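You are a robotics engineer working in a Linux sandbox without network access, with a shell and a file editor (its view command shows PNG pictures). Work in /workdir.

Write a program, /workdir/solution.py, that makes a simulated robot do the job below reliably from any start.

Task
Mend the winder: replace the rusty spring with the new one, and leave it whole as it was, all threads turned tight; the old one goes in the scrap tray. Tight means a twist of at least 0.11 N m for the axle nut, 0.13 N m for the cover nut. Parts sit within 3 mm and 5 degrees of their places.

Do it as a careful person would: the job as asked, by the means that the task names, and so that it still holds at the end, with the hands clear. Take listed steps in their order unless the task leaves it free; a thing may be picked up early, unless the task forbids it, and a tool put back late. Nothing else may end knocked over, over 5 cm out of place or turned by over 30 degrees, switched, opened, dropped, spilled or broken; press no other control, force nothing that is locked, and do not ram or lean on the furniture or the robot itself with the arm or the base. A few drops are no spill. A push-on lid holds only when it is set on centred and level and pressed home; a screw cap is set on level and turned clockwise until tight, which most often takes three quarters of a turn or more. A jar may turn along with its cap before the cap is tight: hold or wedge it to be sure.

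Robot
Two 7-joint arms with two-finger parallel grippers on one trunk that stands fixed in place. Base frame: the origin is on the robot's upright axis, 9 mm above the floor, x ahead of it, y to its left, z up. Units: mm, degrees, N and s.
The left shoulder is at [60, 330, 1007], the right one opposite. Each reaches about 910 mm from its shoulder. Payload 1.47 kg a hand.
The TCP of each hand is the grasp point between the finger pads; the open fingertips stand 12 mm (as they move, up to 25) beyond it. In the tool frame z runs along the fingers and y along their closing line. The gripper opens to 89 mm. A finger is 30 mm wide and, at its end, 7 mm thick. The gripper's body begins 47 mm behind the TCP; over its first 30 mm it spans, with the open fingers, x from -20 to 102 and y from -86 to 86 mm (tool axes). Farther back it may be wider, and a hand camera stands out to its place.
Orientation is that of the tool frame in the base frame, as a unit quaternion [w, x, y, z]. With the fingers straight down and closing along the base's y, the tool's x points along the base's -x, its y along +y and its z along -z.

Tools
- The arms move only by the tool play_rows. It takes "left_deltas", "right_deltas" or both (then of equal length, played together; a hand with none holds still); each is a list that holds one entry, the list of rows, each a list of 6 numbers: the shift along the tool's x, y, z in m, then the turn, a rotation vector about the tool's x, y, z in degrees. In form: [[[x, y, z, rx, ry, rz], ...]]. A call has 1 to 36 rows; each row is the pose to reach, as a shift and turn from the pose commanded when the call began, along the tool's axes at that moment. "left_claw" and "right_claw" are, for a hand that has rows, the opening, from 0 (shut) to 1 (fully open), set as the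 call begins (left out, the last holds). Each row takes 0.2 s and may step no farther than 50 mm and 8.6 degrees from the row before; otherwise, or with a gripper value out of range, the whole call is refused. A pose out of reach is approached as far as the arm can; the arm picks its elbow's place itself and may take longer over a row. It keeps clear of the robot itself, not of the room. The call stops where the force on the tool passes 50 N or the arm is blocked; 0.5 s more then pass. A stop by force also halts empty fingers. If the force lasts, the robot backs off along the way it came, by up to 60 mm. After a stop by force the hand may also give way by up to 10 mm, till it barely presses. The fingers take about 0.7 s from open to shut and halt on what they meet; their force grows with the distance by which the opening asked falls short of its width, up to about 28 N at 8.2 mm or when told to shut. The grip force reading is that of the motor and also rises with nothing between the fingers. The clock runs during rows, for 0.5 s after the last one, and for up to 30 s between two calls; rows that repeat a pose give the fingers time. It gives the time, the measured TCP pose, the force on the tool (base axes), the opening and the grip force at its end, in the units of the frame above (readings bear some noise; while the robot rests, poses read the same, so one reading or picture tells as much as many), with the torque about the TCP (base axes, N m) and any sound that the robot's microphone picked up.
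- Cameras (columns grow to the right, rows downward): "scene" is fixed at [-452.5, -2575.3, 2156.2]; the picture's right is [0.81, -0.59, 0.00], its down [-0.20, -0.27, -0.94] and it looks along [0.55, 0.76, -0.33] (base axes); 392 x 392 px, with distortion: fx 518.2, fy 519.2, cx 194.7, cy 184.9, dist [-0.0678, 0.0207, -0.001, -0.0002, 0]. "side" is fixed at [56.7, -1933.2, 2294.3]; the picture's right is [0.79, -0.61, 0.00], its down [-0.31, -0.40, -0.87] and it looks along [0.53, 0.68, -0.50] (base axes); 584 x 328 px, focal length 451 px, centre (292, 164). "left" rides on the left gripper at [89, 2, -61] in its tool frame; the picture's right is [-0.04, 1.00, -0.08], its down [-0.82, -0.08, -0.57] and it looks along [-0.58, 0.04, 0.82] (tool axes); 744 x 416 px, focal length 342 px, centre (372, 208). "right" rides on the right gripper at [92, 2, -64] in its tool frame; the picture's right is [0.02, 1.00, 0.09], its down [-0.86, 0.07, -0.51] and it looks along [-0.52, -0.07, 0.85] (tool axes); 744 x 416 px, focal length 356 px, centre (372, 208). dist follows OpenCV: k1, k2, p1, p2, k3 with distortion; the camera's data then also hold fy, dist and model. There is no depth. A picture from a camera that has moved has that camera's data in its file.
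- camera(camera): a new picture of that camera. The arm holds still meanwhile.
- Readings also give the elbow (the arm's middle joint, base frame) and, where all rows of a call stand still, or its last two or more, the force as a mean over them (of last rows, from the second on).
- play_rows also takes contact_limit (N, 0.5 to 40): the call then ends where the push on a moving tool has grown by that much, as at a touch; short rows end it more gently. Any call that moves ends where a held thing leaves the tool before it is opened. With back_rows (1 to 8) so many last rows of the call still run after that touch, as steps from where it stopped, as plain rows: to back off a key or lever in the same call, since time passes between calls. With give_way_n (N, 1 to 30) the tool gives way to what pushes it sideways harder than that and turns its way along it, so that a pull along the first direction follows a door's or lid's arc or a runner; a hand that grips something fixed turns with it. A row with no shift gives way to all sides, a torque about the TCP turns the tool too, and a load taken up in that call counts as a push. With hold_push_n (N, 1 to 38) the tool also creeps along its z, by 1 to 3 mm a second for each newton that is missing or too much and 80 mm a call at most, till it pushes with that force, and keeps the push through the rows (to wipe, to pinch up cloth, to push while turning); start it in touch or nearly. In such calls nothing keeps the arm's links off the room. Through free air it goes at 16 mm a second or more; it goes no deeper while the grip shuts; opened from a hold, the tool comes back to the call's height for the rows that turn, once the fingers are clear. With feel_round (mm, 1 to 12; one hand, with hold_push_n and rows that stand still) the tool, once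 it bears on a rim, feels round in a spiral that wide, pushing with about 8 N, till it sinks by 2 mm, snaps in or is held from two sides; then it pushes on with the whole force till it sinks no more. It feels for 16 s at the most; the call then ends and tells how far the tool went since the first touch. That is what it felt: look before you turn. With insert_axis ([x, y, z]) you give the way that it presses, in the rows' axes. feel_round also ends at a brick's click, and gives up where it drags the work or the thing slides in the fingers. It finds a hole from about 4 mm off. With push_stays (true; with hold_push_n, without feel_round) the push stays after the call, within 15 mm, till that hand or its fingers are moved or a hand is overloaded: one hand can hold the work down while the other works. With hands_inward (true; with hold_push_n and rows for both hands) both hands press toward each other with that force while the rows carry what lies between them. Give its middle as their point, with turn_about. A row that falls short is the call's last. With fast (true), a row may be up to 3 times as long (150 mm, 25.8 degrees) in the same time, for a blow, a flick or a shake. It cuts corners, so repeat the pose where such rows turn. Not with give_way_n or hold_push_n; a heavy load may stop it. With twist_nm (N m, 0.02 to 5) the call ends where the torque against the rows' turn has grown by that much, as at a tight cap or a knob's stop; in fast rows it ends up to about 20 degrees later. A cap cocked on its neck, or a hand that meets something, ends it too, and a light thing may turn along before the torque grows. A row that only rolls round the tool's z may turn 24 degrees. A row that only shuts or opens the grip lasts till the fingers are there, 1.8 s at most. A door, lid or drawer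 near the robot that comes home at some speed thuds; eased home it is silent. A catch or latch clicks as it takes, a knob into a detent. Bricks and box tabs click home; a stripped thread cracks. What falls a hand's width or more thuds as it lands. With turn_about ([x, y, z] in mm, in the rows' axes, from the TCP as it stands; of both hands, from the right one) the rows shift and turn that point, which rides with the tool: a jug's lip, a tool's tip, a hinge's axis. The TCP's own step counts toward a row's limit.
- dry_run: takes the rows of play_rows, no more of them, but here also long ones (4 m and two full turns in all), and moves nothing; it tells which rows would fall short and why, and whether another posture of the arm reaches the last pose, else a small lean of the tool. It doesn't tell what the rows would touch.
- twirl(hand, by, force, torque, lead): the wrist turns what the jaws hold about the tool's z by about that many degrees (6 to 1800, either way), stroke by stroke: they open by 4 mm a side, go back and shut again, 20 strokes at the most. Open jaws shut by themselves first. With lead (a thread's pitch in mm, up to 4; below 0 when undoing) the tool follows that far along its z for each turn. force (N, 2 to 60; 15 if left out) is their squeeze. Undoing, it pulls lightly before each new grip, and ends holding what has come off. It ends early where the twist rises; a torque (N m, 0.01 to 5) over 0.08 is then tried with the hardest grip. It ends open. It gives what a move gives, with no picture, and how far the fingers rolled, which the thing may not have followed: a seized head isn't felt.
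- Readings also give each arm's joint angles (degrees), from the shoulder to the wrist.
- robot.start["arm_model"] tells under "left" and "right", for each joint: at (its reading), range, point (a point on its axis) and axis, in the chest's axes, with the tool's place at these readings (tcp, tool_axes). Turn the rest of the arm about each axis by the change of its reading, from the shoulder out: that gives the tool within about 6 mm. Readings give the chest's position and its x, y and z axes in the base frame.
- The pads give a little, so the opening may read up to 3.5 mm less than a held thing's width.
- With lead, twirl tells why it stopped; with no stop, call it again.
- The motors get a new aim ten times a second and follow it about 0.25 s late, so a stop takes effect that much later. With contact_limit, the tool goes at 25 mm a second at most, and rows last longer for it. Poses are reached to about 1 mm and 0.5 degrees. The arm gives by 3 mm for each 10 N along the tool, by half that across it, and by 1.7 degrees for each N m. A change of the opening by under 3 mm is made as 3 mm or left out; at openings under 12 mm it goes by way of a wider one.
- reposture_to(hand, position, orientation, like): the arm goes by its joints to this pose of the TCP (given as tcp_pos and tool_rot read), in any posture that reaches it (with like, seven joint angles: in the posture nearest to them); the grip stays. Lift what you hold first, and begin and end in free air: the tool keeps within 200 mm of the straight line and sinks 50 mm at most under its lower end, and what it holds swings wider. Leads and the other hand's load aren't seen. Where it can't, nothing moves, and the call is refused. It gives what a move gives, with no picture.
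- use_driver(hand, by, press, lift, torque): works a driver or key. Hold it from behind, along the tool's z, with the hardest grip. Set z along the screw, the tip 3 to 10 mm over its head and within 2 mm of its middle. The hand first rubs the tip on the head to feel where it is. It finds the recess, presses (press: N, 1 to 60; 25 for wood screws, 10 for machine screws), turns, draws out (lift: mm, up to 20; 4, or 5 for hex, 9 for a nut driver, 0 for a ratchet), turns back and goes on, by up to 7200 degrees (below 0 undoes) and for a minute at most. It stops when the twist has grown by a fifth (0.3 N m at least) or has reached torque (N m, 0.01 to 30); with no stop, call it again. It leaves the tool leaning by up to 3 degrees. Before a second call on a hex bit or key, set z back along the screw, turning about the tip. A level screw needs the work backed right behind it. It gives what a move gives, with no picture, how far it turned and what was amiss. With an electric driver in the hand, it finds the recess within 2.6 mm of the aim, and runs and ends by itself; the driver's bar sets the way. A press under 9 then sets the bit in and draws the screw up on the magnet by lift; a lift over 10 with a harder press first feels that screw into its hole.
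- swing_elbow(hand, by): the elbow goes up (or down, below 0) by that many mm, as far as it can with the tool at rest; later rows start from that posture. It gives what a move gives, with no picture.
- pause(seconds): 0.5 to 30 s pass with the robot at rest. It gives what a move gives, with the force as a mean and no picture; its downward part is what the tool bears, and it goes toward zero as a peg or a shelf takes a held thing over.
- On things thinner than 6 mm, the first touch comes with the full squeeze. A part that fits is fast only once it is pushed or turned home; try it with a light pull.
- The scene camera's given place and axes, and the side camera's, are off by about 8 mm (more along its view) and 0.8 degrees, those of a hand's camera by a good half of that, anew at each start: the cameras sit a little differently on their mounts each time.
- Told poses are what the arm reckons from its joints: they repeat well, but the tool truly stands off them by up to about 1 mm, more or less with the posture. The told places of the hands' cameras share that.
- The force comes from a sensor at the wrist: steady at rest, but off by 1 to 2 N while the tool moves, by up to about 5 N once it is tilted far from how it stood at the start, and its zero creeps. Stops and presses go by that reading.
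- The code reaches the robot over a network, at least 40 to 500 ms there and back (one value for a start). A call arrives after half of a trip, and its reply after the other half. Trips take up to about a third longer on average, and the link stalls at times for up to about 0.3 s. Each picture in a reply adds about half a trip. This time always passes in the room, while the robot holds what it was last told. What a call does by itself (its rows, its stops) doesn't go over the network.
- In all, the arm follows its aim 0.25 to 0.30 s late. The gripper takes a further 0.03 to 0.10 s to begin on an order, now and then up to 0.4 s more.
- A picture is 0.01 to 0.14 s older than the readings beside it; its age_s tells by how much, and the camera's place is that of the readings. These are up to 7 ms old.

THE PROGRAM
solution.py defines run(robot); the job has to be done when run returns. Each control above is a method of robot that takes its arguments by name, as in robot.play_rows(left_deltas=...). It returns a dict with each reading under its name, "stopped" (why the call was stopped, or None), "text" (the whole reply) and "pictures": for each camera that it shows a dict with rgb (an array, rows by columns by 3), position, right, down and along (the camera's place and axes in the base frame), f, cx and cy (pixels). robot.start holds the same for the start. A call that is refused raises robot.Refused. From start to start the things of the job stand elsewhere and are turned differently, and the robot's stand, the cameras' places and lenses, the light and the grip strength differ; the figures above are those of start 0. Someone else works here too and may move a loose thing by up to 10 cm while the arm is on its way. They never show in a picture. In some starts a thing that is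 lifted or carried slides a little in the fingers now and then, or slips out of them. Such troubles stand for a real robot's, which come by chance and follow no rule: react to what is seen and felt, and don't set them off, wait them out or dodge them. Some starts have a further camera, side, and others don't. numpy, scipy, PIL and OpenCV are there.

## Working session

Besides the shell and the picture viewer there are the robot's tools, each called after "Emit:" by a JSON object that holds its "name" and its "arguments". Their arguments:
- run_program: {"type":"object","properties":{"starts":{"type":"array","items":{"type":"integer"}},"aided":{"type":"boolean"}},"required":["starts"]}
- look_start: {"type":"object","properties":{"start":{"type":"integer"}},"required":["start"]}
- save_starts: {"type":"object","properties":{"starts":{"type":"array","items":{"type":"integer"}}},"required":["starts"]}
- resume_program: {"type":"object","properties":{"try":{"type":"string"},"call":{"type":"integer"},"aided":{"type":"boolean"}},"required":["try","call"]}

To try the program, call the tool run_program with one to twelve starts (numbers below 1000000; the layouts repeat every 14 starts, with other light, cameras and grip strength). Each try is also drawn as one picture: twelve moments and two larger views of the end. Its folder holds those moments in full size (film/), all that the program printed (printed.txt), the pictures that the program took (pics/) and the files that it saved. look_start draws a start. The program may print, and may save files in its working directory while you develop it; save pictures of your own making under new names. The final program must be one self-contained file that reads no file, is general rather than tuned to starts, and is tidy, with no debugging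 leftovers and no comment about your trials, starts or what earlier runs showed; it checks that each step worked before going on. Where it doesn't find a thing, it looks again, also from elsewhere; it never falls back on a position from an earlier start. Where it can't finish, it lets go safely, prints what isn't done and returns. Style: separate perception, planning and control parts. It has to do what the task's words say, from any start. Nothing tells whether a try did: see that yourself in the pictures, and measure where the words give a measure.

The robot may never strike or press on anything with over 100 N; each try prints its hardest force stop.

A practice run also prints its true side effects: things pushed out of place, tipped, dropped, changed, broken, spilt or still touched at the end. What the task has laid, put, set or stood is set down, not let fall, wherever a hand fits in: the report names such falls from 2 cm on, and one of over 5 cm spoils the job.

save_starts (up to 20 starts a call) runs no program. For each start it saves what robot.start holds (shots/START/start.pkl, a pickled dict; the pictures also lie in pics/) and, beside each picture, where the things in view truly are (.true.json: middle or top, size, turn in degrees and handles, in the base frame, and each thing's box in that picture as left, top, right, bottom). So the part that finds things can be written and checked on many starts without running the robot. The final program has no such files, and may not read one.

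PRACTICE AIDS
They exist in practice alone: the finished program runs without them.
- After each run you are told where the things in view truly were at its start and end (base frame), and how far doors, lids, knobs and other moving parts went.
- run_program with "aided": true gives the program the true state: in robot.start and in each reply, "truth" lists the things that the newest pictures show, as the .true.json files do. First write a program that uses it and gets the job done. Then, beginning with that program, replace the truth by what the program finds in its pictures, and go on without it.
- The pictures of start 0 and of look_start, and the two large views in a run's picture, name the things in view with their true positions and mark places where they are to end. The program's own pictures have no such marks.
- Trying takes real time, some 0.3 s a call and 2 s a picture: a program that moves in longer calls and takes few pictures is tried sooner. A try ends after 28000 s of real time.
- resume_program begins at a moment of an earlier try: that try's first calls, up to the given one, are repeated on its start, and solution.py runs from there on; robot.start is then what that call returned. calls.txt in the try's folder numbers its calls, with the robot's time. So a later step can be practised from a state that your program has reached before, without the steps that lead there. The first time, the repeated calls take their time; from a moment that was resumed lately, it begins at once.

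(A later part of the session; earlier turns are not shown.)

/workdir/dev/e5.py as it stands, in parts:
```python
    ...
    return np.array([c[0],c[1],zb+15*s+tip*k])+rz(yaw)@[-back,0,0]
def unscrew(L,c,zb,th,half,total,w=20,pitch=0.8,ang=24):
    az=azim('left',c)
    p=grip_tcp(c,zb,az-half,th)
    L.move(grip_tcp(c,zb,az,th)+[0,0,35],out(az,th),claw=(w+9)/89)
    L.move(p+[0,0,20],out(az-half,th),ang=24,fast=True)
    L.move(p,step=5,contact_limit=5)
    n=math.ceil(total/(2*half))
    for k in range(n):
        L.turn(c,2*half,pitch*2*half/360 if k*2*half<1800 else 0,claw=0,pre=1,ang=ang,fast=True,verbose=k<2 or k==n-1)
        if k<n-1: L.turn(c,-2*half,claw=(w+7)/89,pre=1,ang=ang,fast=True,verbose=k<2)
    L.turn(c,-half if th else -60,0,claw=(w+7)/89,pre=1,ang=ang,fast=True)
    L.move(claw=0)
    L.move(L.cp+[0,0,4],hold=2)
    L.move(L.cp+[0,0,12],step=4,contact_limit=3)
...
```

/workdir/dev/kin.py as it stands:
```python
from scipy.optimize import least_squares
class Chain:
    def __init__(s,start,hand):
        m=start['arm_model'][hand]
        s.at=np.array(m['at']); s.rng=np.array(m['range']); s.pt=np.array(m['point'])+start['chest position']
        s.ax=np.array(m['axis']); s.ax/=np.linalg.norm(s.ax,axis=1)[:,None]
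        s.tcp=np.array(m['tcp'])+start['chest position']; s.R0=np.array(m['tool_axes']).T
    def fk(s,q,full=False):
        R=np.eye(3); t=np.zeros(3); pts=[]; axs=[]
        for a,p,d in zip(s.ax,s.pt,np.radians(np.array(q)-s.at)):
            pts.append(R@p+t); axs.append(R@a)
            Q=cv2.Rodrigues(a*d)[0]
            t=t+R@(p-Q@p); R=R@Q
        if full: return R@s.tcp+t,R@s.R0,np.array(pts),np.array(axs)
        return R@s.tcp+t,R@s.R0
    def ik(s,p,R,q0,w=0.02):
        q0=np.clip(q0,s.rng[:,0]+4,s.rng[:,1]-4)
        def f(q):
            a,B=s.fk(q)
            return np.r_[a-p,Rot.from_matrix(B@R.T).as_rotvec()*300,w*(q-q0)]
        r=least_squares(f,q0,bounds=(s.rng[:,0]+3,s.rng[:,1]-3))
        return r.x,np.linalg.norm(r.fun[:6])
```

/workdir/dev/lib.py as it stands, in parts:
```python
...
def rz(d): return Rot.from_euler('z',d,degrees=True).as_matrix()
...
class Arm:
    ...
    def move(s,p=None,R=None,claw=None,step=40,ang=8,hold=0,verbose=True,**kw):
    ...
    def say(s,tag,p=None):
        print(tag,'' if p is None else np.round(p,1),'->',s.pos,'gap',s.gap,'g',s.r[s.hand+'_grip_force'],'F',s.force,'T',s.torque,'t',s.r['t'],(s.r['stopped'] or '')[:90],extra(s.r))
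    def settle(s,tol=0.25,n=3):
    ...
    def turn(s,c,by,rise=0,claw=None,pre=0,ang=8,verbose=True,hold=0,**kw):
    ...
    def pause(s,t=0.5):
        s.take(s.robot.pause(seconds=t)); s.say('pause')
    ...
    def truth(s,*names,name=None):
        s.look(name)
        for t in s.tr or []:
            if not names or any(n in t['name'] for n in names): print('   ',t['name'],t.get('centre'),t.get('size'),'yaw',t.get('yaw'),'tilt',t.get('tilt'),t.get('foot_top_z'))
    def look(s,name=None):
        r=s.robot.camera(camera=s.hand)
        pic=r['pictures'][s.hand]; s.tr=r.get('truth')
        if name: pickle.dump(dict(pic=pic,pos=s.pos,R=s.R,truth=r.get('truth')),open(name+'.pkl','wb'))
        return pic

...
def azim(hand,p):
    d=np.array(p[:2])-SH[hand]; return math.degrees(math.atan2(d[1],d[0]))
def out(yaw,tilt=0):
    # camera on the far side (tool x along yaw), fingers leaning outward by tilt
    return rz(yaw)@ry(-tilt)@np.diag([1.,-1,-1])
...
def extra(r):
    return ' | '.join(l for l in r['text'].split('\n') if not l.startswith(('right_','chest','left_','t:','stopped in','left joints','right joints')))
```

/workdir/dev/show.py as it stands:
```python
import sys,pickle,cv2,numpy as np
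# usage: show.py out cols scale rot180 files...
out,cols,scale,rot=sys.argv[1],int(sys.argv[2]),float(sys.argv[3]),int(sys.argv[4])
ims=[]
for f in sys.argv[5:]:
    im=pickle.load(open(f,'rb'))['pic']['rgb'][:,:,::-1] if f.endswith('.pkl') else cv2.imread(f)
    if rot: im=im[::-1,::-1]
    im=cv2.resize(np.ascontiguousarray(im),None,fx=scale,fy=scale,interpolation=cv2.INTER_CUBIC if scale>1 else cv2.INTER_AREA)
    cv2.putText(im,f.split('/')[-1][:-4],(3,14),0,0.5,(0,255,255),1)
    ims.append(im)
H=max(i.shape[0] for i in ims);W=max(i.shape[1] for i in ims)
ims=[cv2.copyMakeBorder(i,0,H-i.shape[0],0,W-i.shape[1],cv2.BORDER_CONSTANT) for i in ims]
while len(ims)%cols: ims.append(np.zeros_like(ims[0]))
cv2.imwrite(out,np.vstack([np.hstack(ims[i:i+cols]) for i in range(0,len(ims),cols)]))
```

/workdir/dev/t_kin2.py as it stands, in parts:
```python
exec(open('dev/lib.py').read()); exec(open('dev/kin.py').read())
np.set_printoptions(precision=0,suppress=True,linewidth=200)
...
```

View /workdir/view/b.png

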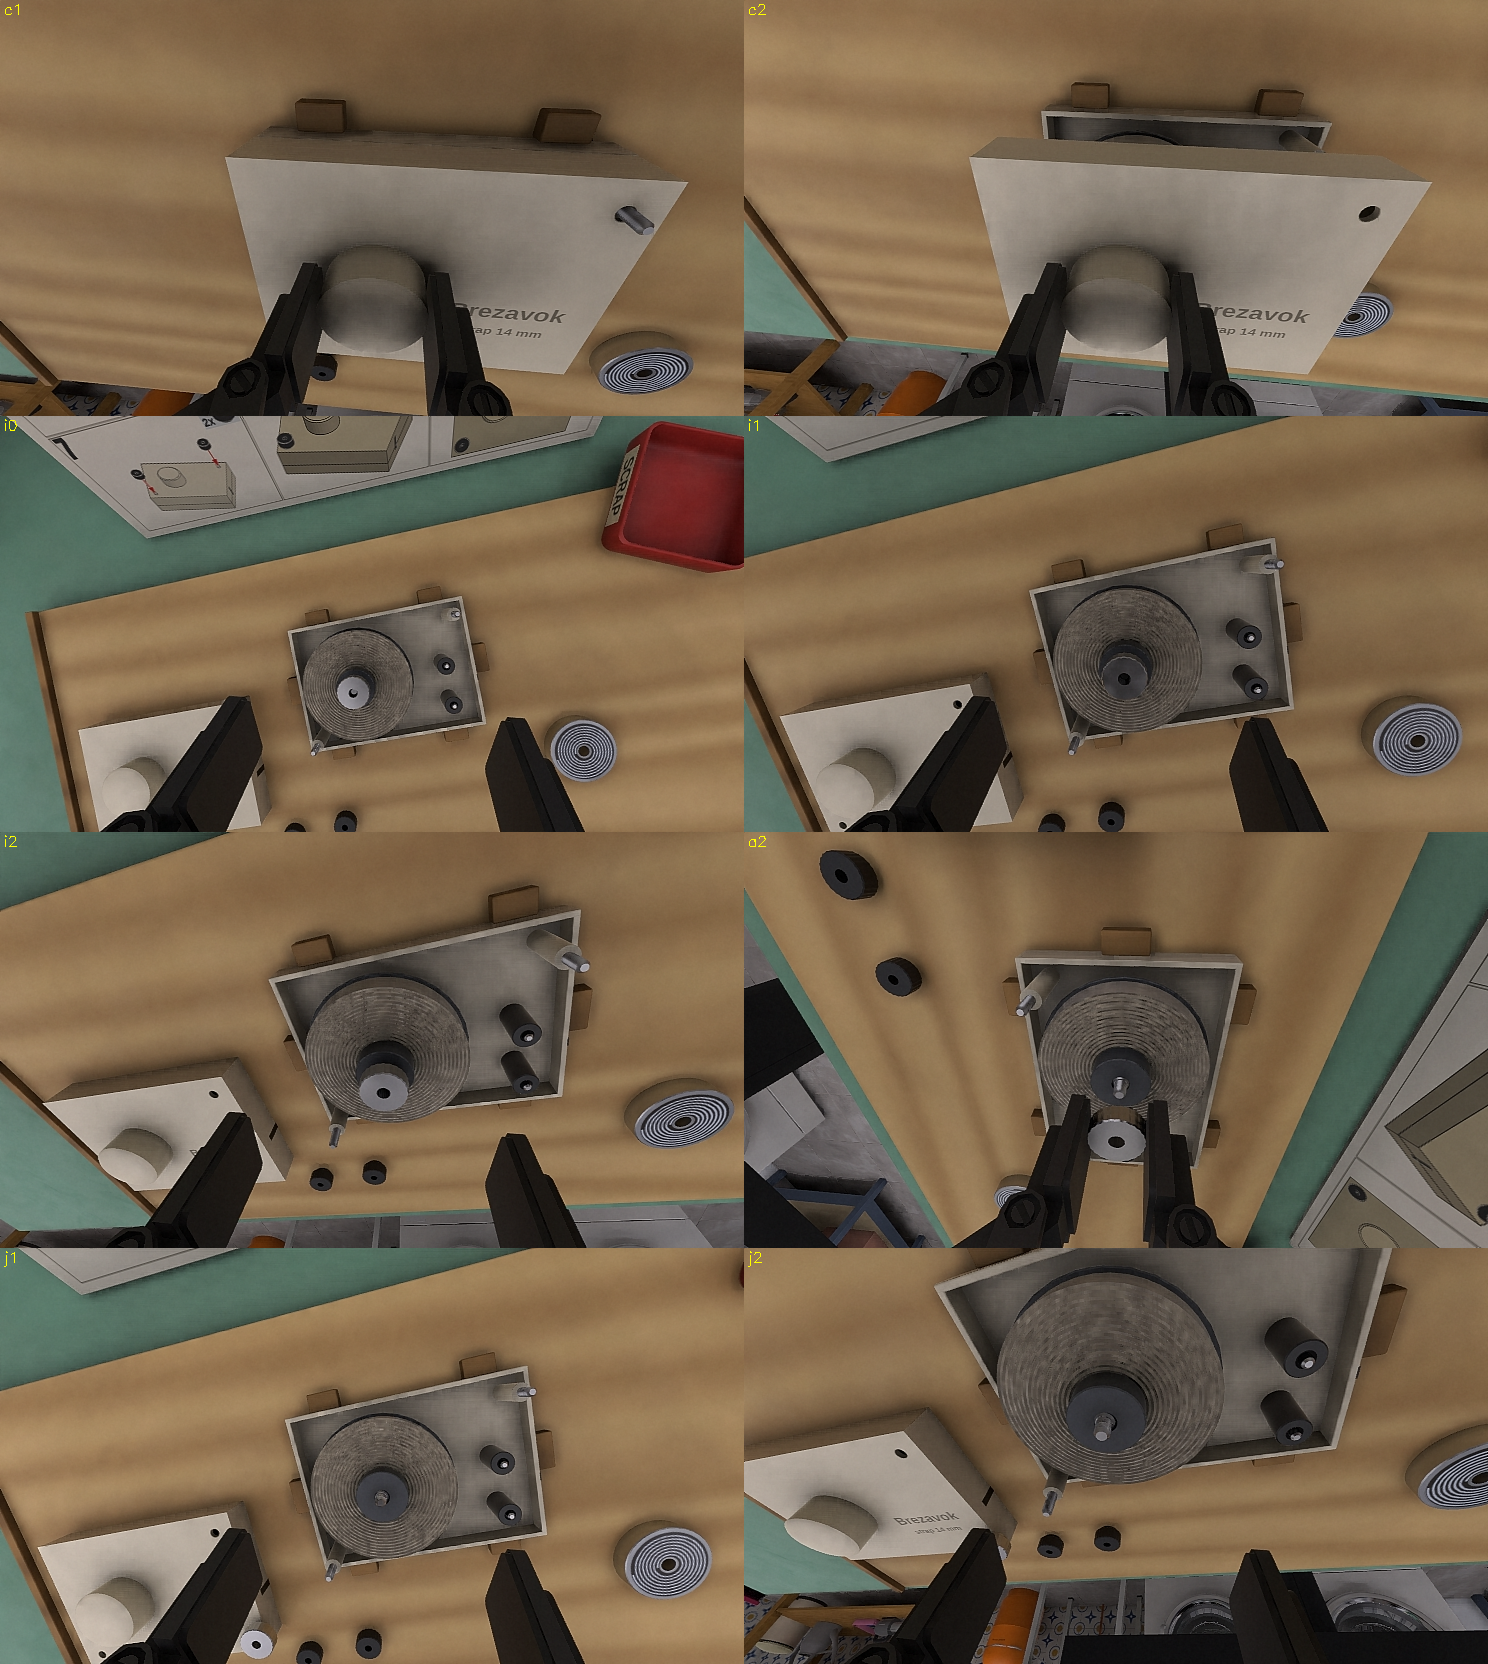

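```bash
cd /workdir; for s in 0 9 3 13; do echo == $s; sed 's/head pan.*//; s/stopped in row/STOP/' runs/008_start$s/printed.txt | awk '/turn 100/{c++} c>=3' | head -9 | cut -c1-135; done; grep -h "axle\|reel" runs/008_start3/printed.txt | head -5; sed 's/head pan.*//; s/stopped in row/STOP/' runs/008_start3/printed.txt | grep -v "^    " | tail -31 | head -24| cut -c1-135; python3 dev/show.py view/b.png 2 1 0 runs/008_start{0,9,3,13}/a1.pkl
```

```text
== 0
turn 100 yaw 29.7 [771.9  61.7 809.9] -> [772.3  61.5 811. ] gap 18.9 g 27.4 F [1.2 1.4 1.9] T [-0.15  0.01 -0.01] t 164.3  
turn -50 yaw -20.4 [771.6  65.6 809.9] -> [769.3  63.6 808.6] gap 26.7 g 0.0 F [-0.1 -0.2  0.5] T [0.03 0.02 0.03] t 166.7  
move [771.6  65.6 809.9] -> [771.   64.9 808.9] gap 18.9 g 27.4 F [0.1 2.5 0.3] T [ 0.01 -0.04  0.03] t 167.8  
move [771.6  65.6 813.9] -> [770.5  65.2 810. ] gap 18.9 g 27.9 F [ 2.5  1.3 -2.8] T [ 0.07 -0.14  0.05] t 169.1  
move [771.6  65.6 825.9] -> [770.   65.  811.3] gap 18.9 g 27.7 F [ 0.2  1.6 -0.3] T [0.05 0.07 0.02] t 170.4 STOP 3 (left hand): the f
    cover nut [599.0, 230.0, 742.0] [20.0, 20.0, 12.0] yaw -107.0 tilt 0 [736.0, 748.0]
    cover nut [775.0, 64.0, 787.0] [20.0, 20.0, 12.0] yaw 49.0 tilt 2 [781.0, 794.0]
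    winder housing [733.0, 125.0, 762.0] [150.0, 108.0, 50.0] yaw -89.0 tilt 1 [736.0, 789.0]
move [770.   65.  821.3] -> [768.4  65.3 815.3] gap 18.9 g 28.0 F [-0.4  2.8 -5.2] T [ 0.05 -0.1   0.05] t 171.7  
== 9
turn 100 yaw 30.3 [789.   63.7 819.9] -> [789.2  64.  820.6] gap 18.4 g 28.1 F [ 0.  -0.6  0.7] T [-0.06  0.1   0.03] t 163.6  
turn -50 yaw -20.1 [788.6  67.6 819.9] -> [787.4  64.9 821.4] gap 26.8 g 0.0 F [-0.3 -2.2  0.4] T [0.3 0.  0.1] t 165.1  
move [788.6  67.6 819.9] -> [788.4  67.7 820.5] gap 18.8 g 27.8 F [ 0.6 -0.6  0.2] T [ 0.11  0.07 -0.01] t 166.3  
move [788.6  67.6 823.9] -> [788.3  68.1 822.8] gap 18.8 g 27.9 F [-0.3  0.3 -3.8] T [0.06 0.09 0.01] t 167.6  
move [788.6  67.6 835.9] -> [787.4  69.6 829.2] gap 18.8 g 27.9 F [-4.8  3.1  0. ] T [ 0.08  0.28 -0.05] t 169.1 STOP 3 (left hand): th
    cover nut [601.0, 216.0, 752.0] [20.0, 20.0, 12.0] yaw 40.0 tilt 0 [746.0, 758.0]
    cover nut [792.0, 68.0, 804.0] [20.0, 20.0, 12.0] yaw 50.0 tilt 3 [797.0, 810.0]
    winder housing [744.0, 123.0, 776.0] [150.0, 108.0, 50.0] yaw -83.0 tilt 3 [746.0, 806.0]
move [787.4  69.6 839.2] -> [788.9  68.2 838.1] gap 18.8 g 27.5 F [ 0.4 -0.5 -2.9] T [-0.01  0.01 -0.02] t 170.6  
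== 3
turn 100 yaw 31.2 [770.   79.6 826.9] -> [769.4  79.8 827.9] gap 20.1 g 27.4 F [3.  0.3 0. ] T [0.02 0.12 0.04] t 154.2  
turn -50 yaw -18.8 [769.6  83.5 826.9] -> [770.1  86.1 827. ] gap 26.7 g 0.1 F [ 1.2  1.5 -0.7] T [-0.16  0.11 -0.1 ] t 155.8  
move [769.6  83.5 826.9] -> [769.2  83.1 827.9] gap 19.2 g 28.0 F [2.3 0.7 1.8] T [-0.12  0.2  -0.08] t 156.9  
move [769.6  83.5 830.9] -> [769.2  83.2 828.2] gap 19.2 g 27.8 F [ 4.  -0.4 -2.1] T [-0.1   0.06 -0.05] t 158.1  
move [769.6  83.5 842.9] -> [768.9  83.1 833.3] gap 18.9 g 28.0 F [ 1.2  0.9 -0.1] T [-0.12  0.14 -0.08] t 159.3 STOP 3 (left hand): th
    cover nut [610.0, 260.0, 759.0] [20.0, 20.0, 12.0] yaw 21.0 tilt 0 [753.0, 765.0]
    cover nut [773.0, 81.0, 808.0] [20.0, 20.0, 12.0] yaw -84.0 tilt 4 [801.0, 814.0]
    winder housing [735.0, 145.0, 778.0] [150.0, 108.0, 50.0] yaw -92.0 tilt 0 [753.0, 803.0]
move [768.9  83.1 843.3] -> [769.3  84.3 841.7] gap 18.9 g 27.8 F [ 1.1  0.6 -0.3] T [-0.08  0.12 -0.06] t 161.1  
== 13
turn 100 yaw 25.0 [748.8   7.  813.9] -> [749.2   7.4 812.5] gap 19.6 g 27.8 F [-0.5 -1.5 -0.5] T [ 0.05  0.11 -0.07] t 151.8  
turn -50 yaw -24.9 [748.8  11.  813.9] -> [748.9   8.7 814.7] gap 26.4 g 0.1 F [ 0.3 -1.2 -0.1] T [0.09 0.05 0.05] t 153.2  
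move [748.8  11.  813.9] -> [748.9  10.6 813.5] gap 19.6 g 28.7 F [-0.4 -0.9 -0.4] T [-0.04  0.09 -0.02] t 154.4  
move [748.8  11.  817.9] -> [748.7  11.6 815.4] gap 19.6 g 28.0 F [-0.7 -0.3 -4.4] T [-0.16  0.14 -0.05] t 155.6  
move [748.8  11.  829.9] -> [749.1  11.9 819.8] gap 19.6 g 28.0 F [-3.7  1.6 -0.3] T [ 0.02  0.19 -0.02] t 156.7 STOP 2 (left hand): th
    cover nut [591.0, 191.0, 746.0] [20.0, 20.0, 12.0] yaw -155.0 tilt 0 [740.0, 752.0]
    cover nut [754.0, 11.0, 796.0] [20.0, 20.0, 12.0] yaw -103.0 tilt 2 [789.0, 802.0]
    winder housing [716.0, 73.0, 769.0] [150.0, 108.0, 50.0] yaw -93.0 tilt 2 [740.0, 797.0]
move [749.1  11.9 829.8] -> [749.1  12.1 823.8] gap 19.6 g 27.4 F [-1.4  1.6 -4.2] T [-0.18  0.09 -0.06] t 157.6  
    strap reel [736.0, 168.0, 782.0] [92.0, 92.0, 26.0] yaw -92.0 tilt 0 [769.0, 795.0]
    strap reel [736.0, 168.0, 782.0] [92.0, 92.0, 26.0] yaw -92.0 tilt 0 [769.0, 795.0]
    axle nut [737.0, 168.0, 803.0] [24.0, 24.0, 11.0] yaw 160.0 tilt 0 [797.0, 808.0]
    strap reel [737.0, 167.0, 782.0] [92.0, 92.0, 26.0] yaw -92.0 tilt 0 [769.0, 795.0]
    axle nut [738.0, 167.0, 824.0] [24.0, 24.0, 11.0] yaw -150.0 tilt 0 [818.0, 829.0]
move [736.9 171.  820. ] -> [736.4 171.9 820.1] gap 54.9 g 0.1 F [ 0.5 -0.1  0.7] T [0.02 0.07 0.  ] t 173.8  
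move [736.9 171.  820. ] -> [736.1 169.  821. ] gap 41.9 g 27.7 F [ 0.4 -4.1  1.3] T [-0.09  0.09  0.1 ] t 175.6  
move [736.9 171.  865. ] -> [736.4 172.1 865.2] gap 41.9 g 27.7 F [ 0.3 -0.1 -0.6] T [0.03 0.04 0.  ] t 178.1  
pause  -> [736.3 172.2 864.9] gap 41.9 g 28.0 F [ 0.2 -0.2 -0.6] T [0.06 0.03 0.  ] t 179.1  
move [693.9 372.6 865. ] -> [692.5 373.4 865.2] gap 41.9 g 27.8 F [ 0.5 -0.4 -0.7] T [0.07 0.08 0.01] t 181.6  
move [693.9 372.6 815. ] -> [692.5 373.  814.3] gap 41.9 g 28.2 F [ 0.2 -0.3 -0.6] T [0.06 0.02 0.01] t 182.7  
move [693.9 372.6 795. ] -> [692.7 373.3 804.7] gap 41.9 g 27.2 F [-0.5 -0.4  1.5] T [0.19 0.1  0.06] t 184.6 STOP 6 (left hand): the f
move [692.7 373.3 804.7] -> [692.7 373.4 804.7] gap 55.2 g 0.0 F [ 0.3 -0.3  0.2] T [0.05 0.04 0.01] t 185.6  
move [692.7 373.3 874.7] -> [692.8 372.9 874.6] gap 55.2 g 0.0 F [0.3 0.  0.1] T [-0.02  0.04  0.01] t 186.7  
move [736. 146. 918.] -> [737.  146.8 916.4] gap 88.7 g 0.2 F [ 1.3  0.7 -0.4] T [-0.1   0.14 -0.08] t 189.3  
move [726.9 171.3 863. ] -> [727.8 171.  860.7] gap 88.7 g 0.2 F [ 1.   0.7 -0.3] T [-0.1   0.14 -0.04] t 191.2  
move [736.9 171.  853. ] -> [737.5 170.4 851.4] gap 88.7 g 0.0 F [ 0.3 -0.1  0.5] T [0.02 0.03 0.  ] t 192.5  
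move [737.  168.  859.3] -> [737.3 167.7 857.4] gap 33.2 g 0.2 F [ 0.2  0.1 -0.1] T [0.   0.03 0.  ] t 193.4  
move [737.  168.  844.3] -> [737.6 167.2 843.2] gap 33.2 g 0.0 F [ 0.8 -0.2  0.2] T [0.   0.13 0.  ] t 195.4  
move [737.  168.  824.3] -> [738.  167.6 823.4] gap 33.2 g 0.1 F [ 0.4 -0.1  0.3] T [0.01 0.06 0.01] t 197.0  
turn 320 yaw 146.9 [737.  168.  825.2] -> [737.9 167.1 823.3] gap 22.3 g 28.1 F [ 0.8 -2.2  0.3] T [-0.13 -0.02 -0.01] t 200.6  
turn -320 yaw -173.3 [737.  168.  825.2] -> [737.8 167.3 823.7] gap 31.3 g 0.0 F [ 0.1 -0.2  0.1] T [0.03 0.02 0.01] t 204.3  
turn 320 yaw 146.8 [737.  168.  826.1] -> [738.  167.3 824.7] gap 22.3 g 28.1 F [ 0.3 -1.8  0.2] T [-0.01  0.06  0.  ] t 207.9  
turn -320 yaw -173.3 [737.  168.  826.1] -> [738.2 167.6 824.7] gap 31.3 g 0.1 F [ 0.2 -0.4  0.4] T [0.06 0.03 0.  ] t 211.6  
turn 320 yaw 146.6 [737.  168.  829.6] -> [737.8 168.1 828.5] gap 22.3 g 28.0 F [ 0.4 -0.1  0.2] T [-0.01  0.07  0.  ] t 244.2  
turn -60 yaw 86.8 [737.  168.  829.6] -> [738.3 168.3 828. ] gap 31.6 g 0.0 F [ 0.4 -0.1  1. ] T [0.03 0.07 0.  ] t 245.9  
move [737.  168.  829.6] -> [737.6 168.4 827.5] gap 23.6 g 28.2 F [-2.3  0.6  0.6] T [0.01 0.11 0.01] t 246.9  
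move [737.  168.  833.6] -> [738.2 167.9 831.7] gap 23.6 g 27.6 F [ 0.3  0.  -0.2] T [0.   0.04 0.01] t 248.1  
move [737.  168.  845.6] -> [738.  167.7 844.4] gap 23.6 g 28.4 F [ 0.4  0.3 -0.3] T [-0.05  0.06  0.02] t 249.3  
```

View /workdir/view/b.png

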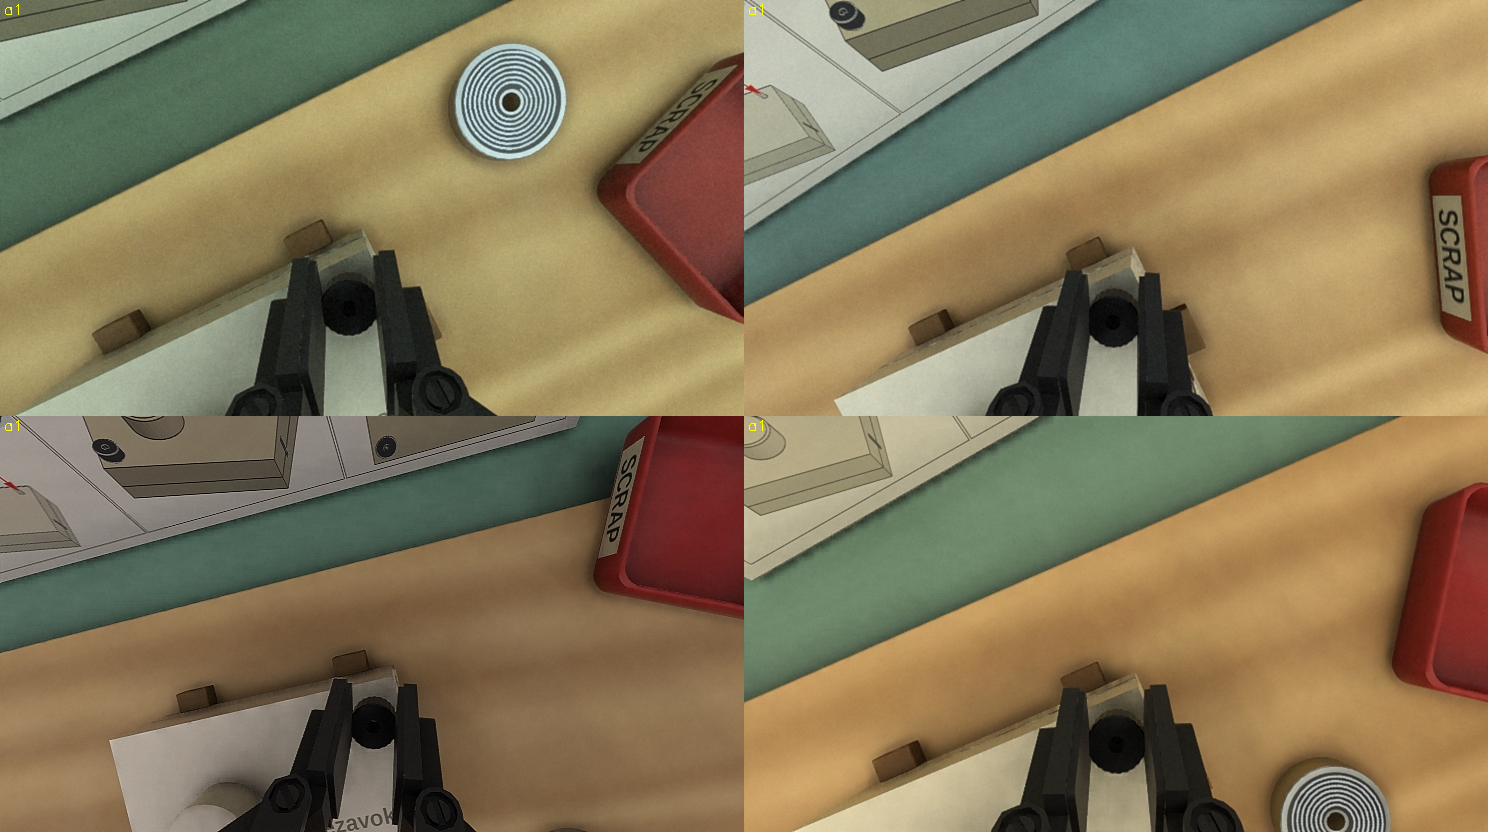

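Emit:
{"name": "save_starts", "arguments": {"starts": [14,28,42,56,70,15,29,43,57,71,16,30,44,17,31,45,18,32,19,33]}}

```text
shots/14: start.pkl, pics/000_scene.true.json, pics/000_right.true.json, pics/000_left.true.json, pics/000_side.true.json
shots/28: start.pkl, pics/000_scene.true.json, pics/000_right.true.json, pics/000_left.true.json, pics/000_side.true.json
shots/42: start.pkl, pics/000_scene.true.json, pics/000_right.true.json, pics/000_left.true.json, pics/000_side.true.json
shots/56: start.pkl, pics/000_scene.true.json, pics/000_right.true.json, pics/000_left.true.json, pics/000_side.true.json
shots/70: start.pkl, pics/000_scene.true.json, pics/000_right.true.json, pics/000_left.true.json, pics/000_side.true.json
shots/15: start.pkl, pics/000_scene.true.json, pics/000_right.true.json, pics/000_left.true.json, pics/000_side.true.json
shots/29: start.pkl, pics/000_scene.true.json, pics/000_right.true.json, pics/000_left.true.json, pics/000_side.true.json
shots/43: start.pkl, pics/000_scene.true.json, pics/000_right.true.json, pics/000_left.true.json, pics/000_side.true.json
shots/57: start.pkl, pics/000_scene.true.json, pics/000_right.true.json, pics/000_left.true.json, pics/000_side.true.json
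shots/71: start.pkl, pics/000_scene.true.json, pics/000_right.true.json, pics/000_left.true.json, pics/000_side.true.json
shots/16: start.pkl, pics/000_scene.true.json, pics/000_right.true.json, pics/000_left.true.json, pics/000_side.true.json
shots/30: start.pkl, pics/000_scene.true.json, pics/000_right.true.json, pics/000_left.true.json, pics/000_side.true.json
shots/44: start.pkl, pics/000_scene.true.json, pics/000_right.true.json, pics/000_left.true.json, pics/000_side.true.json
shots/17: start.pkl, pics/000_scene.true.json, pics/000_right.true.json, pics/000_left.true.json, pics/000_side.true.json
shots/31: start.pkl, pics/000_scene.true.json, pics/000_right.true.json, pics/000_left.true.json, pics/000_side.true.json
shots/45: start.pkl, pics/000_scene.true.json, pics/000_right.true.json, pics/000_left.true.json, pics/000_side.true.json
shots/18: start.pkl, pics/000_scene.true.json, pics/000_right.true.json, pics/000_left.true.json, pics/000_side.true.json
shots/32: start.pkl, pics/000_scene.true.json, pics/000_right.true.json, pics/000_left.true.json
shots/19: start.pkl, pics/000_scene.true.json, pics/000_right.true.json, pics/000_left.true.json, pics/000_side.true.json
shots/33: start.pkl, pics/000_scene.true.json, pics/000_right.true.json, pics/000_left.true.json, pics/000_side.true.json
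```

```bash
cd /workdir; cat > dev/truths.py <<'EOF'
import json,glob,pickle,os
def things(s):
    seen={}
    for f in glob.glob(f'shots/{s}/pics/*.true.json'):
        for t in json.load(open(f))['things']:
            t.pop('box',None); seen[json.dumps(t)]=t
    return list(seen.values())
if __name__=='__main__':
  for s in sorted(map(int,os.listdir('shots')),key=lambda s:(s%14,s)):
    if s%14>5: continue
    th=things(s); d=pickle.load(open(f'shots/{s}/start.pkl','rb'))
    g=lambda n:[(*[int(v) for v in t.get('centre',t.get('top'))],int(t['yaw']),t.get('tilt')) for t in th if t['name']==n]
    print(s,g('winder cover'),g('new spring'),g('winder scrap'),[(n[2],n[3]) for n in g('cover nut')],{t['name'] for t in th}-{'winder cover','new spring','winder scrap','cover nut','scrap tray','winder housing','winder work board'},len(d['pictures']),d['pictures']['left'].get('model'))
EOF
python3 dev/truths.py
```

```text
0 [(734, 125, 773, -88, 0)] [(815, -34, 742, -58, 0)] [(733, -119, 740, 111, None)] [(781, -88), (781, 180)] set() 4 None
14 [(734, 125, 773, -88, 0)] [(815, -34, 742, -58, 0)] [(733, -119, 740, 111, None)] [(781, -88), (781, 180)] set() 4 None
28 [(734, 125, 773, -88, 0)] [(815, -34, 742, -58, 0)] [(733, -119, 740, 111, None)] [(781, -88), (781, 180)] set() 4 None
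42 [(734, 125, 773, -88, 0)] [(815, -34, 742, -58, 0)] [(733, -119, 740, 111, None)] [(781, -88)] set() 4 None
56 [(734, 125, 773, -88, 0)] [(815, -34, 742, -58, 0)] [(733, -119, 740, 111, None)] [(781, -88)] set() 4 None
70 [(734, 126, 773, -88, 0)] [(815, -34, 742, -58, 0)] [(733, -119, 740, 111, None)] [(781, -88), (781, 180)] set() 4 None
1 [(730, 93, 789, -88, 0)] [(654, -69, 758, -44, 0)] [(719, -176, 756, -83, None)] [(797, -88), (797, -88)] set() 4 None
15 [(730, 93, 789, -88, 0)] [(654, -69, 758, -44, 0)] [(719, -176, 756, -83, None)] [(797, -88), (797, -88)] set() 4 None
29 [(730, 93, 789, -88, 0)] [(654, -69, 758, -44, 0)] [(719, -176, 756, -83, None)] [(797, -88), (797, -88)] set() 4 None
43 [(730, 93, 789, -88, 0)] [(654, -68, 758, -44, 0)] [(719, -175, 756, -83, None)] [(797, -88), (797, -88)] set() 4 None
57 [(730, 93, 789, -88, 0)] [(654, -68, 758, -44, 0)] [(719, -175, 756, -83, None)] [(797, -88), (797, -88)] set() 4 None
71 [(730, 93, 789, -88, 0)] [(654, -68, 758, -44, 0)] [(719, -175, 756, -83, None)] [(797, -88), (797, -88)] set() 4 None
2 [(726, 116, 785, -89, 0)] [(705, -38, 753, 76, 0)] [(705, -140, 751, 7, None)] [(792, -89)] set() 4 None
16 [(726, 116, 785, -89, 0)] [(705, -38, 753, 76, 0)] [(705, -140, 751, 7, None)] [(792, -89), (794, 174)] set() 4 None
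30 [(726, 116, 785, -89, 0)] [(705, -38, 753, 76, 0)] [(705, -140, 751, 7, None)] [(792, -89), (794, 174)] set() 4 None
44 [(726, 116, 785, -89, 0)] [(705, -38, 753, 76, 0)] [(705, -140, 751, 7, None)] [(792, -89), (794, 174)] set() 4 None
3 [(736, 146, 791, -92, 0)] [(640, 1, 759, 97, 0)] [(819, -114, 757, 152, None)] [(799, 32)] set() 4 None
17 [(736, 146, 791, -92, 0)] [(640, 1, 759, 97, 0)] [(819, -114, 757, 152, None)] [(799, 32), (799, 173)] set() 4 None
31 [(736, 146, 791, -92, 0)] [(640, 1, 759, 97, 0)] [(819, -114, 757, 152, None)] [(799, 32), (799, 173)] set() 4 None
45 [(736, 146, 791, -92, 0)] [(640, 1, 759, 97, 0)] [(819, -114, 757, 152, None)] [(799, 32), (799, 173)] set() 4 None
4 [(720, 97, 779, -90, 0)] [(821, -20, 747, -89, 0)] [(692, -150, 745, -98, None)] [(786, -90), (788, -132)] set() 4 None
18 [(720, 97, 779, -90, 0)] [(821, -20, 747, -89, 0)] [(692, -150, 745, -98, None)] [(786, -90), (788, -132)] set() 4 None
32 [(720, 97, 779, -90, 0)] [(821, -20, 747, -89, 0)] [(692, -150, 745, -98, None)] [(786, -90), (788, -132)] set() 3 None
5 [(730, 124, 788, -86, 0)] [(610, 52, 757, 119, 0)] [(750, -109, 755, 134, None)] [(796, -86), (797, -151)] set() 4 None
19 [(730, 124, 788, -86, 0)] [(610, 52, 757, 119, 0)] [(750, -109, 755, 134, None)] [(796, -86), (797, -151)] set() 4 None
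33 [(730, 124, 788, -86, 0)] [(610, 52, 757, 119, 0)] [(750, -109, 755, 134, None)] [(796, -86), (797, -151)] set() 4 None
```

```bash
cd /workdir; sed -n 112,126p runs/008_start3/calls.txt | tr '\n' ';'; python3 - <<'EOF'
s=open('dev/lib.py').read()
s=s.replace("(s.r['stopped'] or '')[:90],extra(s.r))","(s.r['stopped'] or '').replace('(left hand)','').replace('stopped in row','STOP')[:40],extra(s.r)[:160])")
s=s.replace("'left joints','right joints')","'left joints','right joints','head pan','stops so far')")
s+='''
import builtins
_log=open('log.txt','w')
def print(*a,**k): builtins.print(*a,**k,file=_log,flush=True)
'''
open('dev/lib.py','w').write(s)
e=open('dev/e5.py').read()
open('dev/e6.py','w').write(e[:e.index('def unscrew')]+'''
def goto(L,p,R=None,n=2,**kw):
    p=np.array(p,float); L.move(p,R,verbose=False,**kw)
    for k in range(n):
        e=p-L.pos
        if np.linalg.norm(e)<0.6: break
        L.move(L.cp+e,verbose=False)
    L.cp=0.5*(L.cp+L.pos) if False else L.cp
def get(L,name,near=None):
    L.look(); ts=[t for t in L.tr if t['name']==name]
    if near is not None: ts.sort(key=lambda t:np.linalg.norm(np.array(t['centre'])[:2]-near[:2]))
    return ts[0]
def probe(L,xy,ztop,zlow,offs,tag,f=4):
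    for o in offs:
        goto(L,[xy[0]+o[0],xy[1]+o[1],ztop])
        p0=L.pos.copy()
        L.move(L.cp+[0,0,zlow-ztop],step=2.5,contact_limit=f,verbose=False)
        print(tag,'off',o,'true off',np.round(p0[:2]-xy[:2],1),'z',L.pos[2],'above low',round(L.pos[2]-zlow,1),'F',L.force,'moved',np.round(L.pos[:2]-p0[:2],1))
        L.move(L.cp+[0,0,ztop-L.pos[2]],step=4,verbose=False)
        if abs(L.force[2])>1.5: L.say('   drag')
def park(L,xy,w,zt):
    L.move([*xy,L.cp[2]]); L.move([*xy,zt+8]); L.move([*xy,zt-10],step=3,contact_limit=2)
    p=L.cp.copy()
    L.move(claw=(w+10)/89); L.move(L.cp+[0,0,70]); return p
def screw(L,c,th,half,w,pitch,n):
    az=azim('left',c)
    for k in range(n):
        L.turn(c,half*(1 if k==0 else 2),claw=(w+7)/89,pre=1,ang=22 if th==0 else 17,fast=True,verbose=False)
        r=L.turn(c,-2*half,-pitch*2*half/360,claw=0,pre=1,ang=22 if th==0 else 8.5,twist_nm=0.1)
        if k%3==0 or r['stopped']: L.truth('nut')
        if r['stopped']: break
    for k in range(5):
        L.turn(c,-5,hold=1)
        if L.torque[2]>0.22: break
    L.truth('nut','housing')
    L.move(claw=(w+8)/89); L.move(L.cp+[0,0,40]); L.move(R=out(az,th))
def run(robot):
    L=Arm(robot,'left')
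    hc=np.array([736,145.6]); yaw=-92; z0=753
    W=lambda u,v,z: np.array([hc[0],hc[1],z0])+rz(yaw)@[u,v,z]
    A=W(-22,0,0); R0=out(-5,0)
    L.move(R=R0,ang=20,fast=True); L.truth('nut','reel',name='k0')
    L.move(L.cp+[0,0,12]); n=get(L,'axle nut'); d=np.array(n['centre'])-L.pos; print('in hand',d)
    zt=z0+50+2+5.5-d[2]
    probe(L,A[:2]-d[:2],zt,zt-10,[(0,0),(0.8,0),(-0.8,0),(0,0.8),(0,-0.8),(1.6,0),(-1.6,0),(0,1.6),(0,-1.6)],'axle nut')
    goto(L,[A[0]-d[0]+2,A[1]-d[1]+1.5,zt-1]); L.move(hold=3,hold_push_n=6,feel_round=4); L.truth('axle',name='k1')
    L.move(L.cp+[0,0,8],step=2); L.move(L.cp+[0,0,20])
    pn=park(L,W(-10,-130,0)[:2],24,z0+28)
    L.move(W(-22,0,90),R0,claw=0.5); L.truth('reel',name='r0')
    goto(L,W(-22,0,80)); L.move(W(-22,0,45),step=3,contact_limit=3); L.move(L.cp+[0,0,1.5]); L.move(claw=0,hold=1); L.truth('reel',name='r1')
    L.move(L.cp+[0,0,42],step=5,contact_limit=6); L.pause(); L.truth('reel','spring',name='r2')
    n=get(L,'strap reel'); d=np.array(n['centre'])-L.pos; print('in hand',d); zt=z0+50+2+13-d[2]
    probe(L,A[:2]-d[:2],zt,zt-38,[(0,0),(1.2,0),(0,-1.2),(-2.2,0),(0,2.2)],'reel')
    L.move(L.cp+[0,0,6])
    pr=park(L,W(-160,-170,0)[:2]*0+W(75,-130,0)[:2]*0+np.array([800,330])*0+W(-150,65,0)[:2],32,z0+26-d[2]-13)
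    L.move(W(0,0,165),out(-17,30),claw=1); L.truth('spring',name='o0')
    L.move(W(-22,0,110),R0,claw=0.68); L.truth('zz',name='o1')
    goto(L,W(-22,0,45)); L.move(W(-22,0,6+23),step=3,contact_limit=3); L.move(claw=0,hold=1); L.truth('rusty',name='o2')
    L.move(L.cp+[0,0,54],step=5,contact_limit=6); L.pause(); L.truth('rusty','housing',name='o3')
    n=get(L,'rusty spring'); d=np.array(n['centre'])-L.pos; print('in hand',d); zt=z0+50+2+6-d[2]
    probe(L,A[:2]-d[:2],zt,zt-50,[(1.2,0),(0,-1.2),(-2.2,0),(0,2.2)],'spring')
    goto(L,[*(A[:2]-d[:2]),zt]); L.move(L.cp+[0,0,-52],step=3,contact_limit=3); L.move(claw=0.68); L.move(L.cp+[0,0,60]); L.truth('rusty',name='o4')
    L.move([*pr[:2],L.cp[2]],claw=0.5); L.truth('reel',name='r3'); L.move(pr,step=10); L.move(claw=0); L.move(L.cp+[0,0,58]); L.truth('zz',name='r4')
    n=get(L,'strap reel'); d=np.array(n['centre'])-L.pos
    goto(L,[*(A[:2]-d[:2]),L.cp[2]]); L.move(L.cp+[0,0,-45],step=3,contact_limit=3); L.move(claw=0.5); L.move(L.cp+[0,0,40]); L.truth('reel',name='r5')
    L.move([*pn[:2],L.cp[2]],claw=0.38); L.truth('axle',name='k2'); L.move(pn,step=10); L.move(claw=0); L.truth('zz',name='k3'); L.move(L.cp+[0,0,65])
    n=get(L,'axle nut'); d=np.array(n['centre'])-L.pos
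    goto(L,[*(A[:2]-d[:2]),L.cp[2]]); L.truth('axle',name='k4'); L.move(L.cp+[0,0,-13]); L.move(hold=3,hold_push_n=6,feel_round=4); L.truth('axle',name='k5')
    screw(L,A,0,150,24,1.0,9); L.truth('axle',name='k6')
''')
EOF
cat dev/lib.py dev/kin.py dev/e6.py > solution.py
```

```text
112 222.6 s play_rows;113 226.2 s play_rows;114 229.8 s play_rows;115 233.4 s play_rows;116 237.0 s play_rows;117 240.6 s play_rows;118 244.2 s play_rows;119 245.9 s play_rows;120 246.9 s play_rows;121 248.1 s play_rows;122 249.3 s play_rows;123 249.4 s camera;124 251.4 s play_rows;125 252.5 s play_rows;126 253.5 s play_rows;
```

```bash
cd /workdir; python3 - <<'EOF'
s=open('dev/e6.py').read()
s=s.replace("W(-160,-170,0)[:2]*0+W(75,-130,0)[:2]*0+np.array([800,330])*0+W(-150,65,0)[:2]","W(62,-135,0)[:2]").replace("W(-10,-130,0)","W(-20,-130,0)")
open('dev/e6.py','w').write(s)
EOF
cat dev/lib.py dev/kin.py dev/e6.py > solution.py
```

```text
(no output)
```

Emit:
{"name": "resume_program", "arguments": {"try": "008_start3", "call": 122, "aided": true}}

```text
start 3: the program ran to its end; ended at 524 s after 189 calls; force stops 0; side effects: none; picture: runs/010_start3/film.png
truly, at the start (base frame, mm): new spring middle [640.0, 1.0, 759.0], turned 97.0 degrees; winder cover middle [736.0, 146.0, 791.0], turned -92.0 degrees; cover nut middle [697.0, 209.0, 799.0], turned 32.0 degrees; winder scrap top [819.0, -114.0, 757.0], turned 152.0 degrees; winder work board middle [696.0, 147.0, 750.0], turned -92.0 degrees; winder housing middle [736.0, 145.0, 778.0], turned -92.0 degrees; scrap tray middle [819.0, -114.0, 765.0], turned 152.0 degrees
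truly, at the end (base frame, mm): new spring middle [640.0, 1.0, 759.0], turned 97.0 degrees; strap reel middle [736.0, 167.0, 782.0], turned -93.0 degrees; guide roller middle [703.0, 97.0, 769.0], turned -83.0 degrees; guide roller middle [736.0, 96.0, 769.0], turned -68.0 degrees; winder cover middle [692.0, 351.0, 774.0], turned -93.0 degrees; axle nut middle [736.0, 167.0, 801.0], turned 106.0 degrees; cover nut middle [610.0, 260.0, 759.0], turned 21.0 degrees; cover nut middle [613.0, 211.0, 759.0], turned -80.0 degrees; winder scrap top [819.0, -114.0, 757.0], turned 152.0 degrees; winder housing middle [735.0, 145.0, 778.0], turned -92.0 degrees; winder work board middle [696.0, 147.0, 750.0], turned -92.0 degrees; shutter winder leaflet middle [1000.0, 130.0, 870.0], turned -92.0 degrees; scrap tray middle [819.0, -114.0, 765.0], turned 152.0 degrees
```

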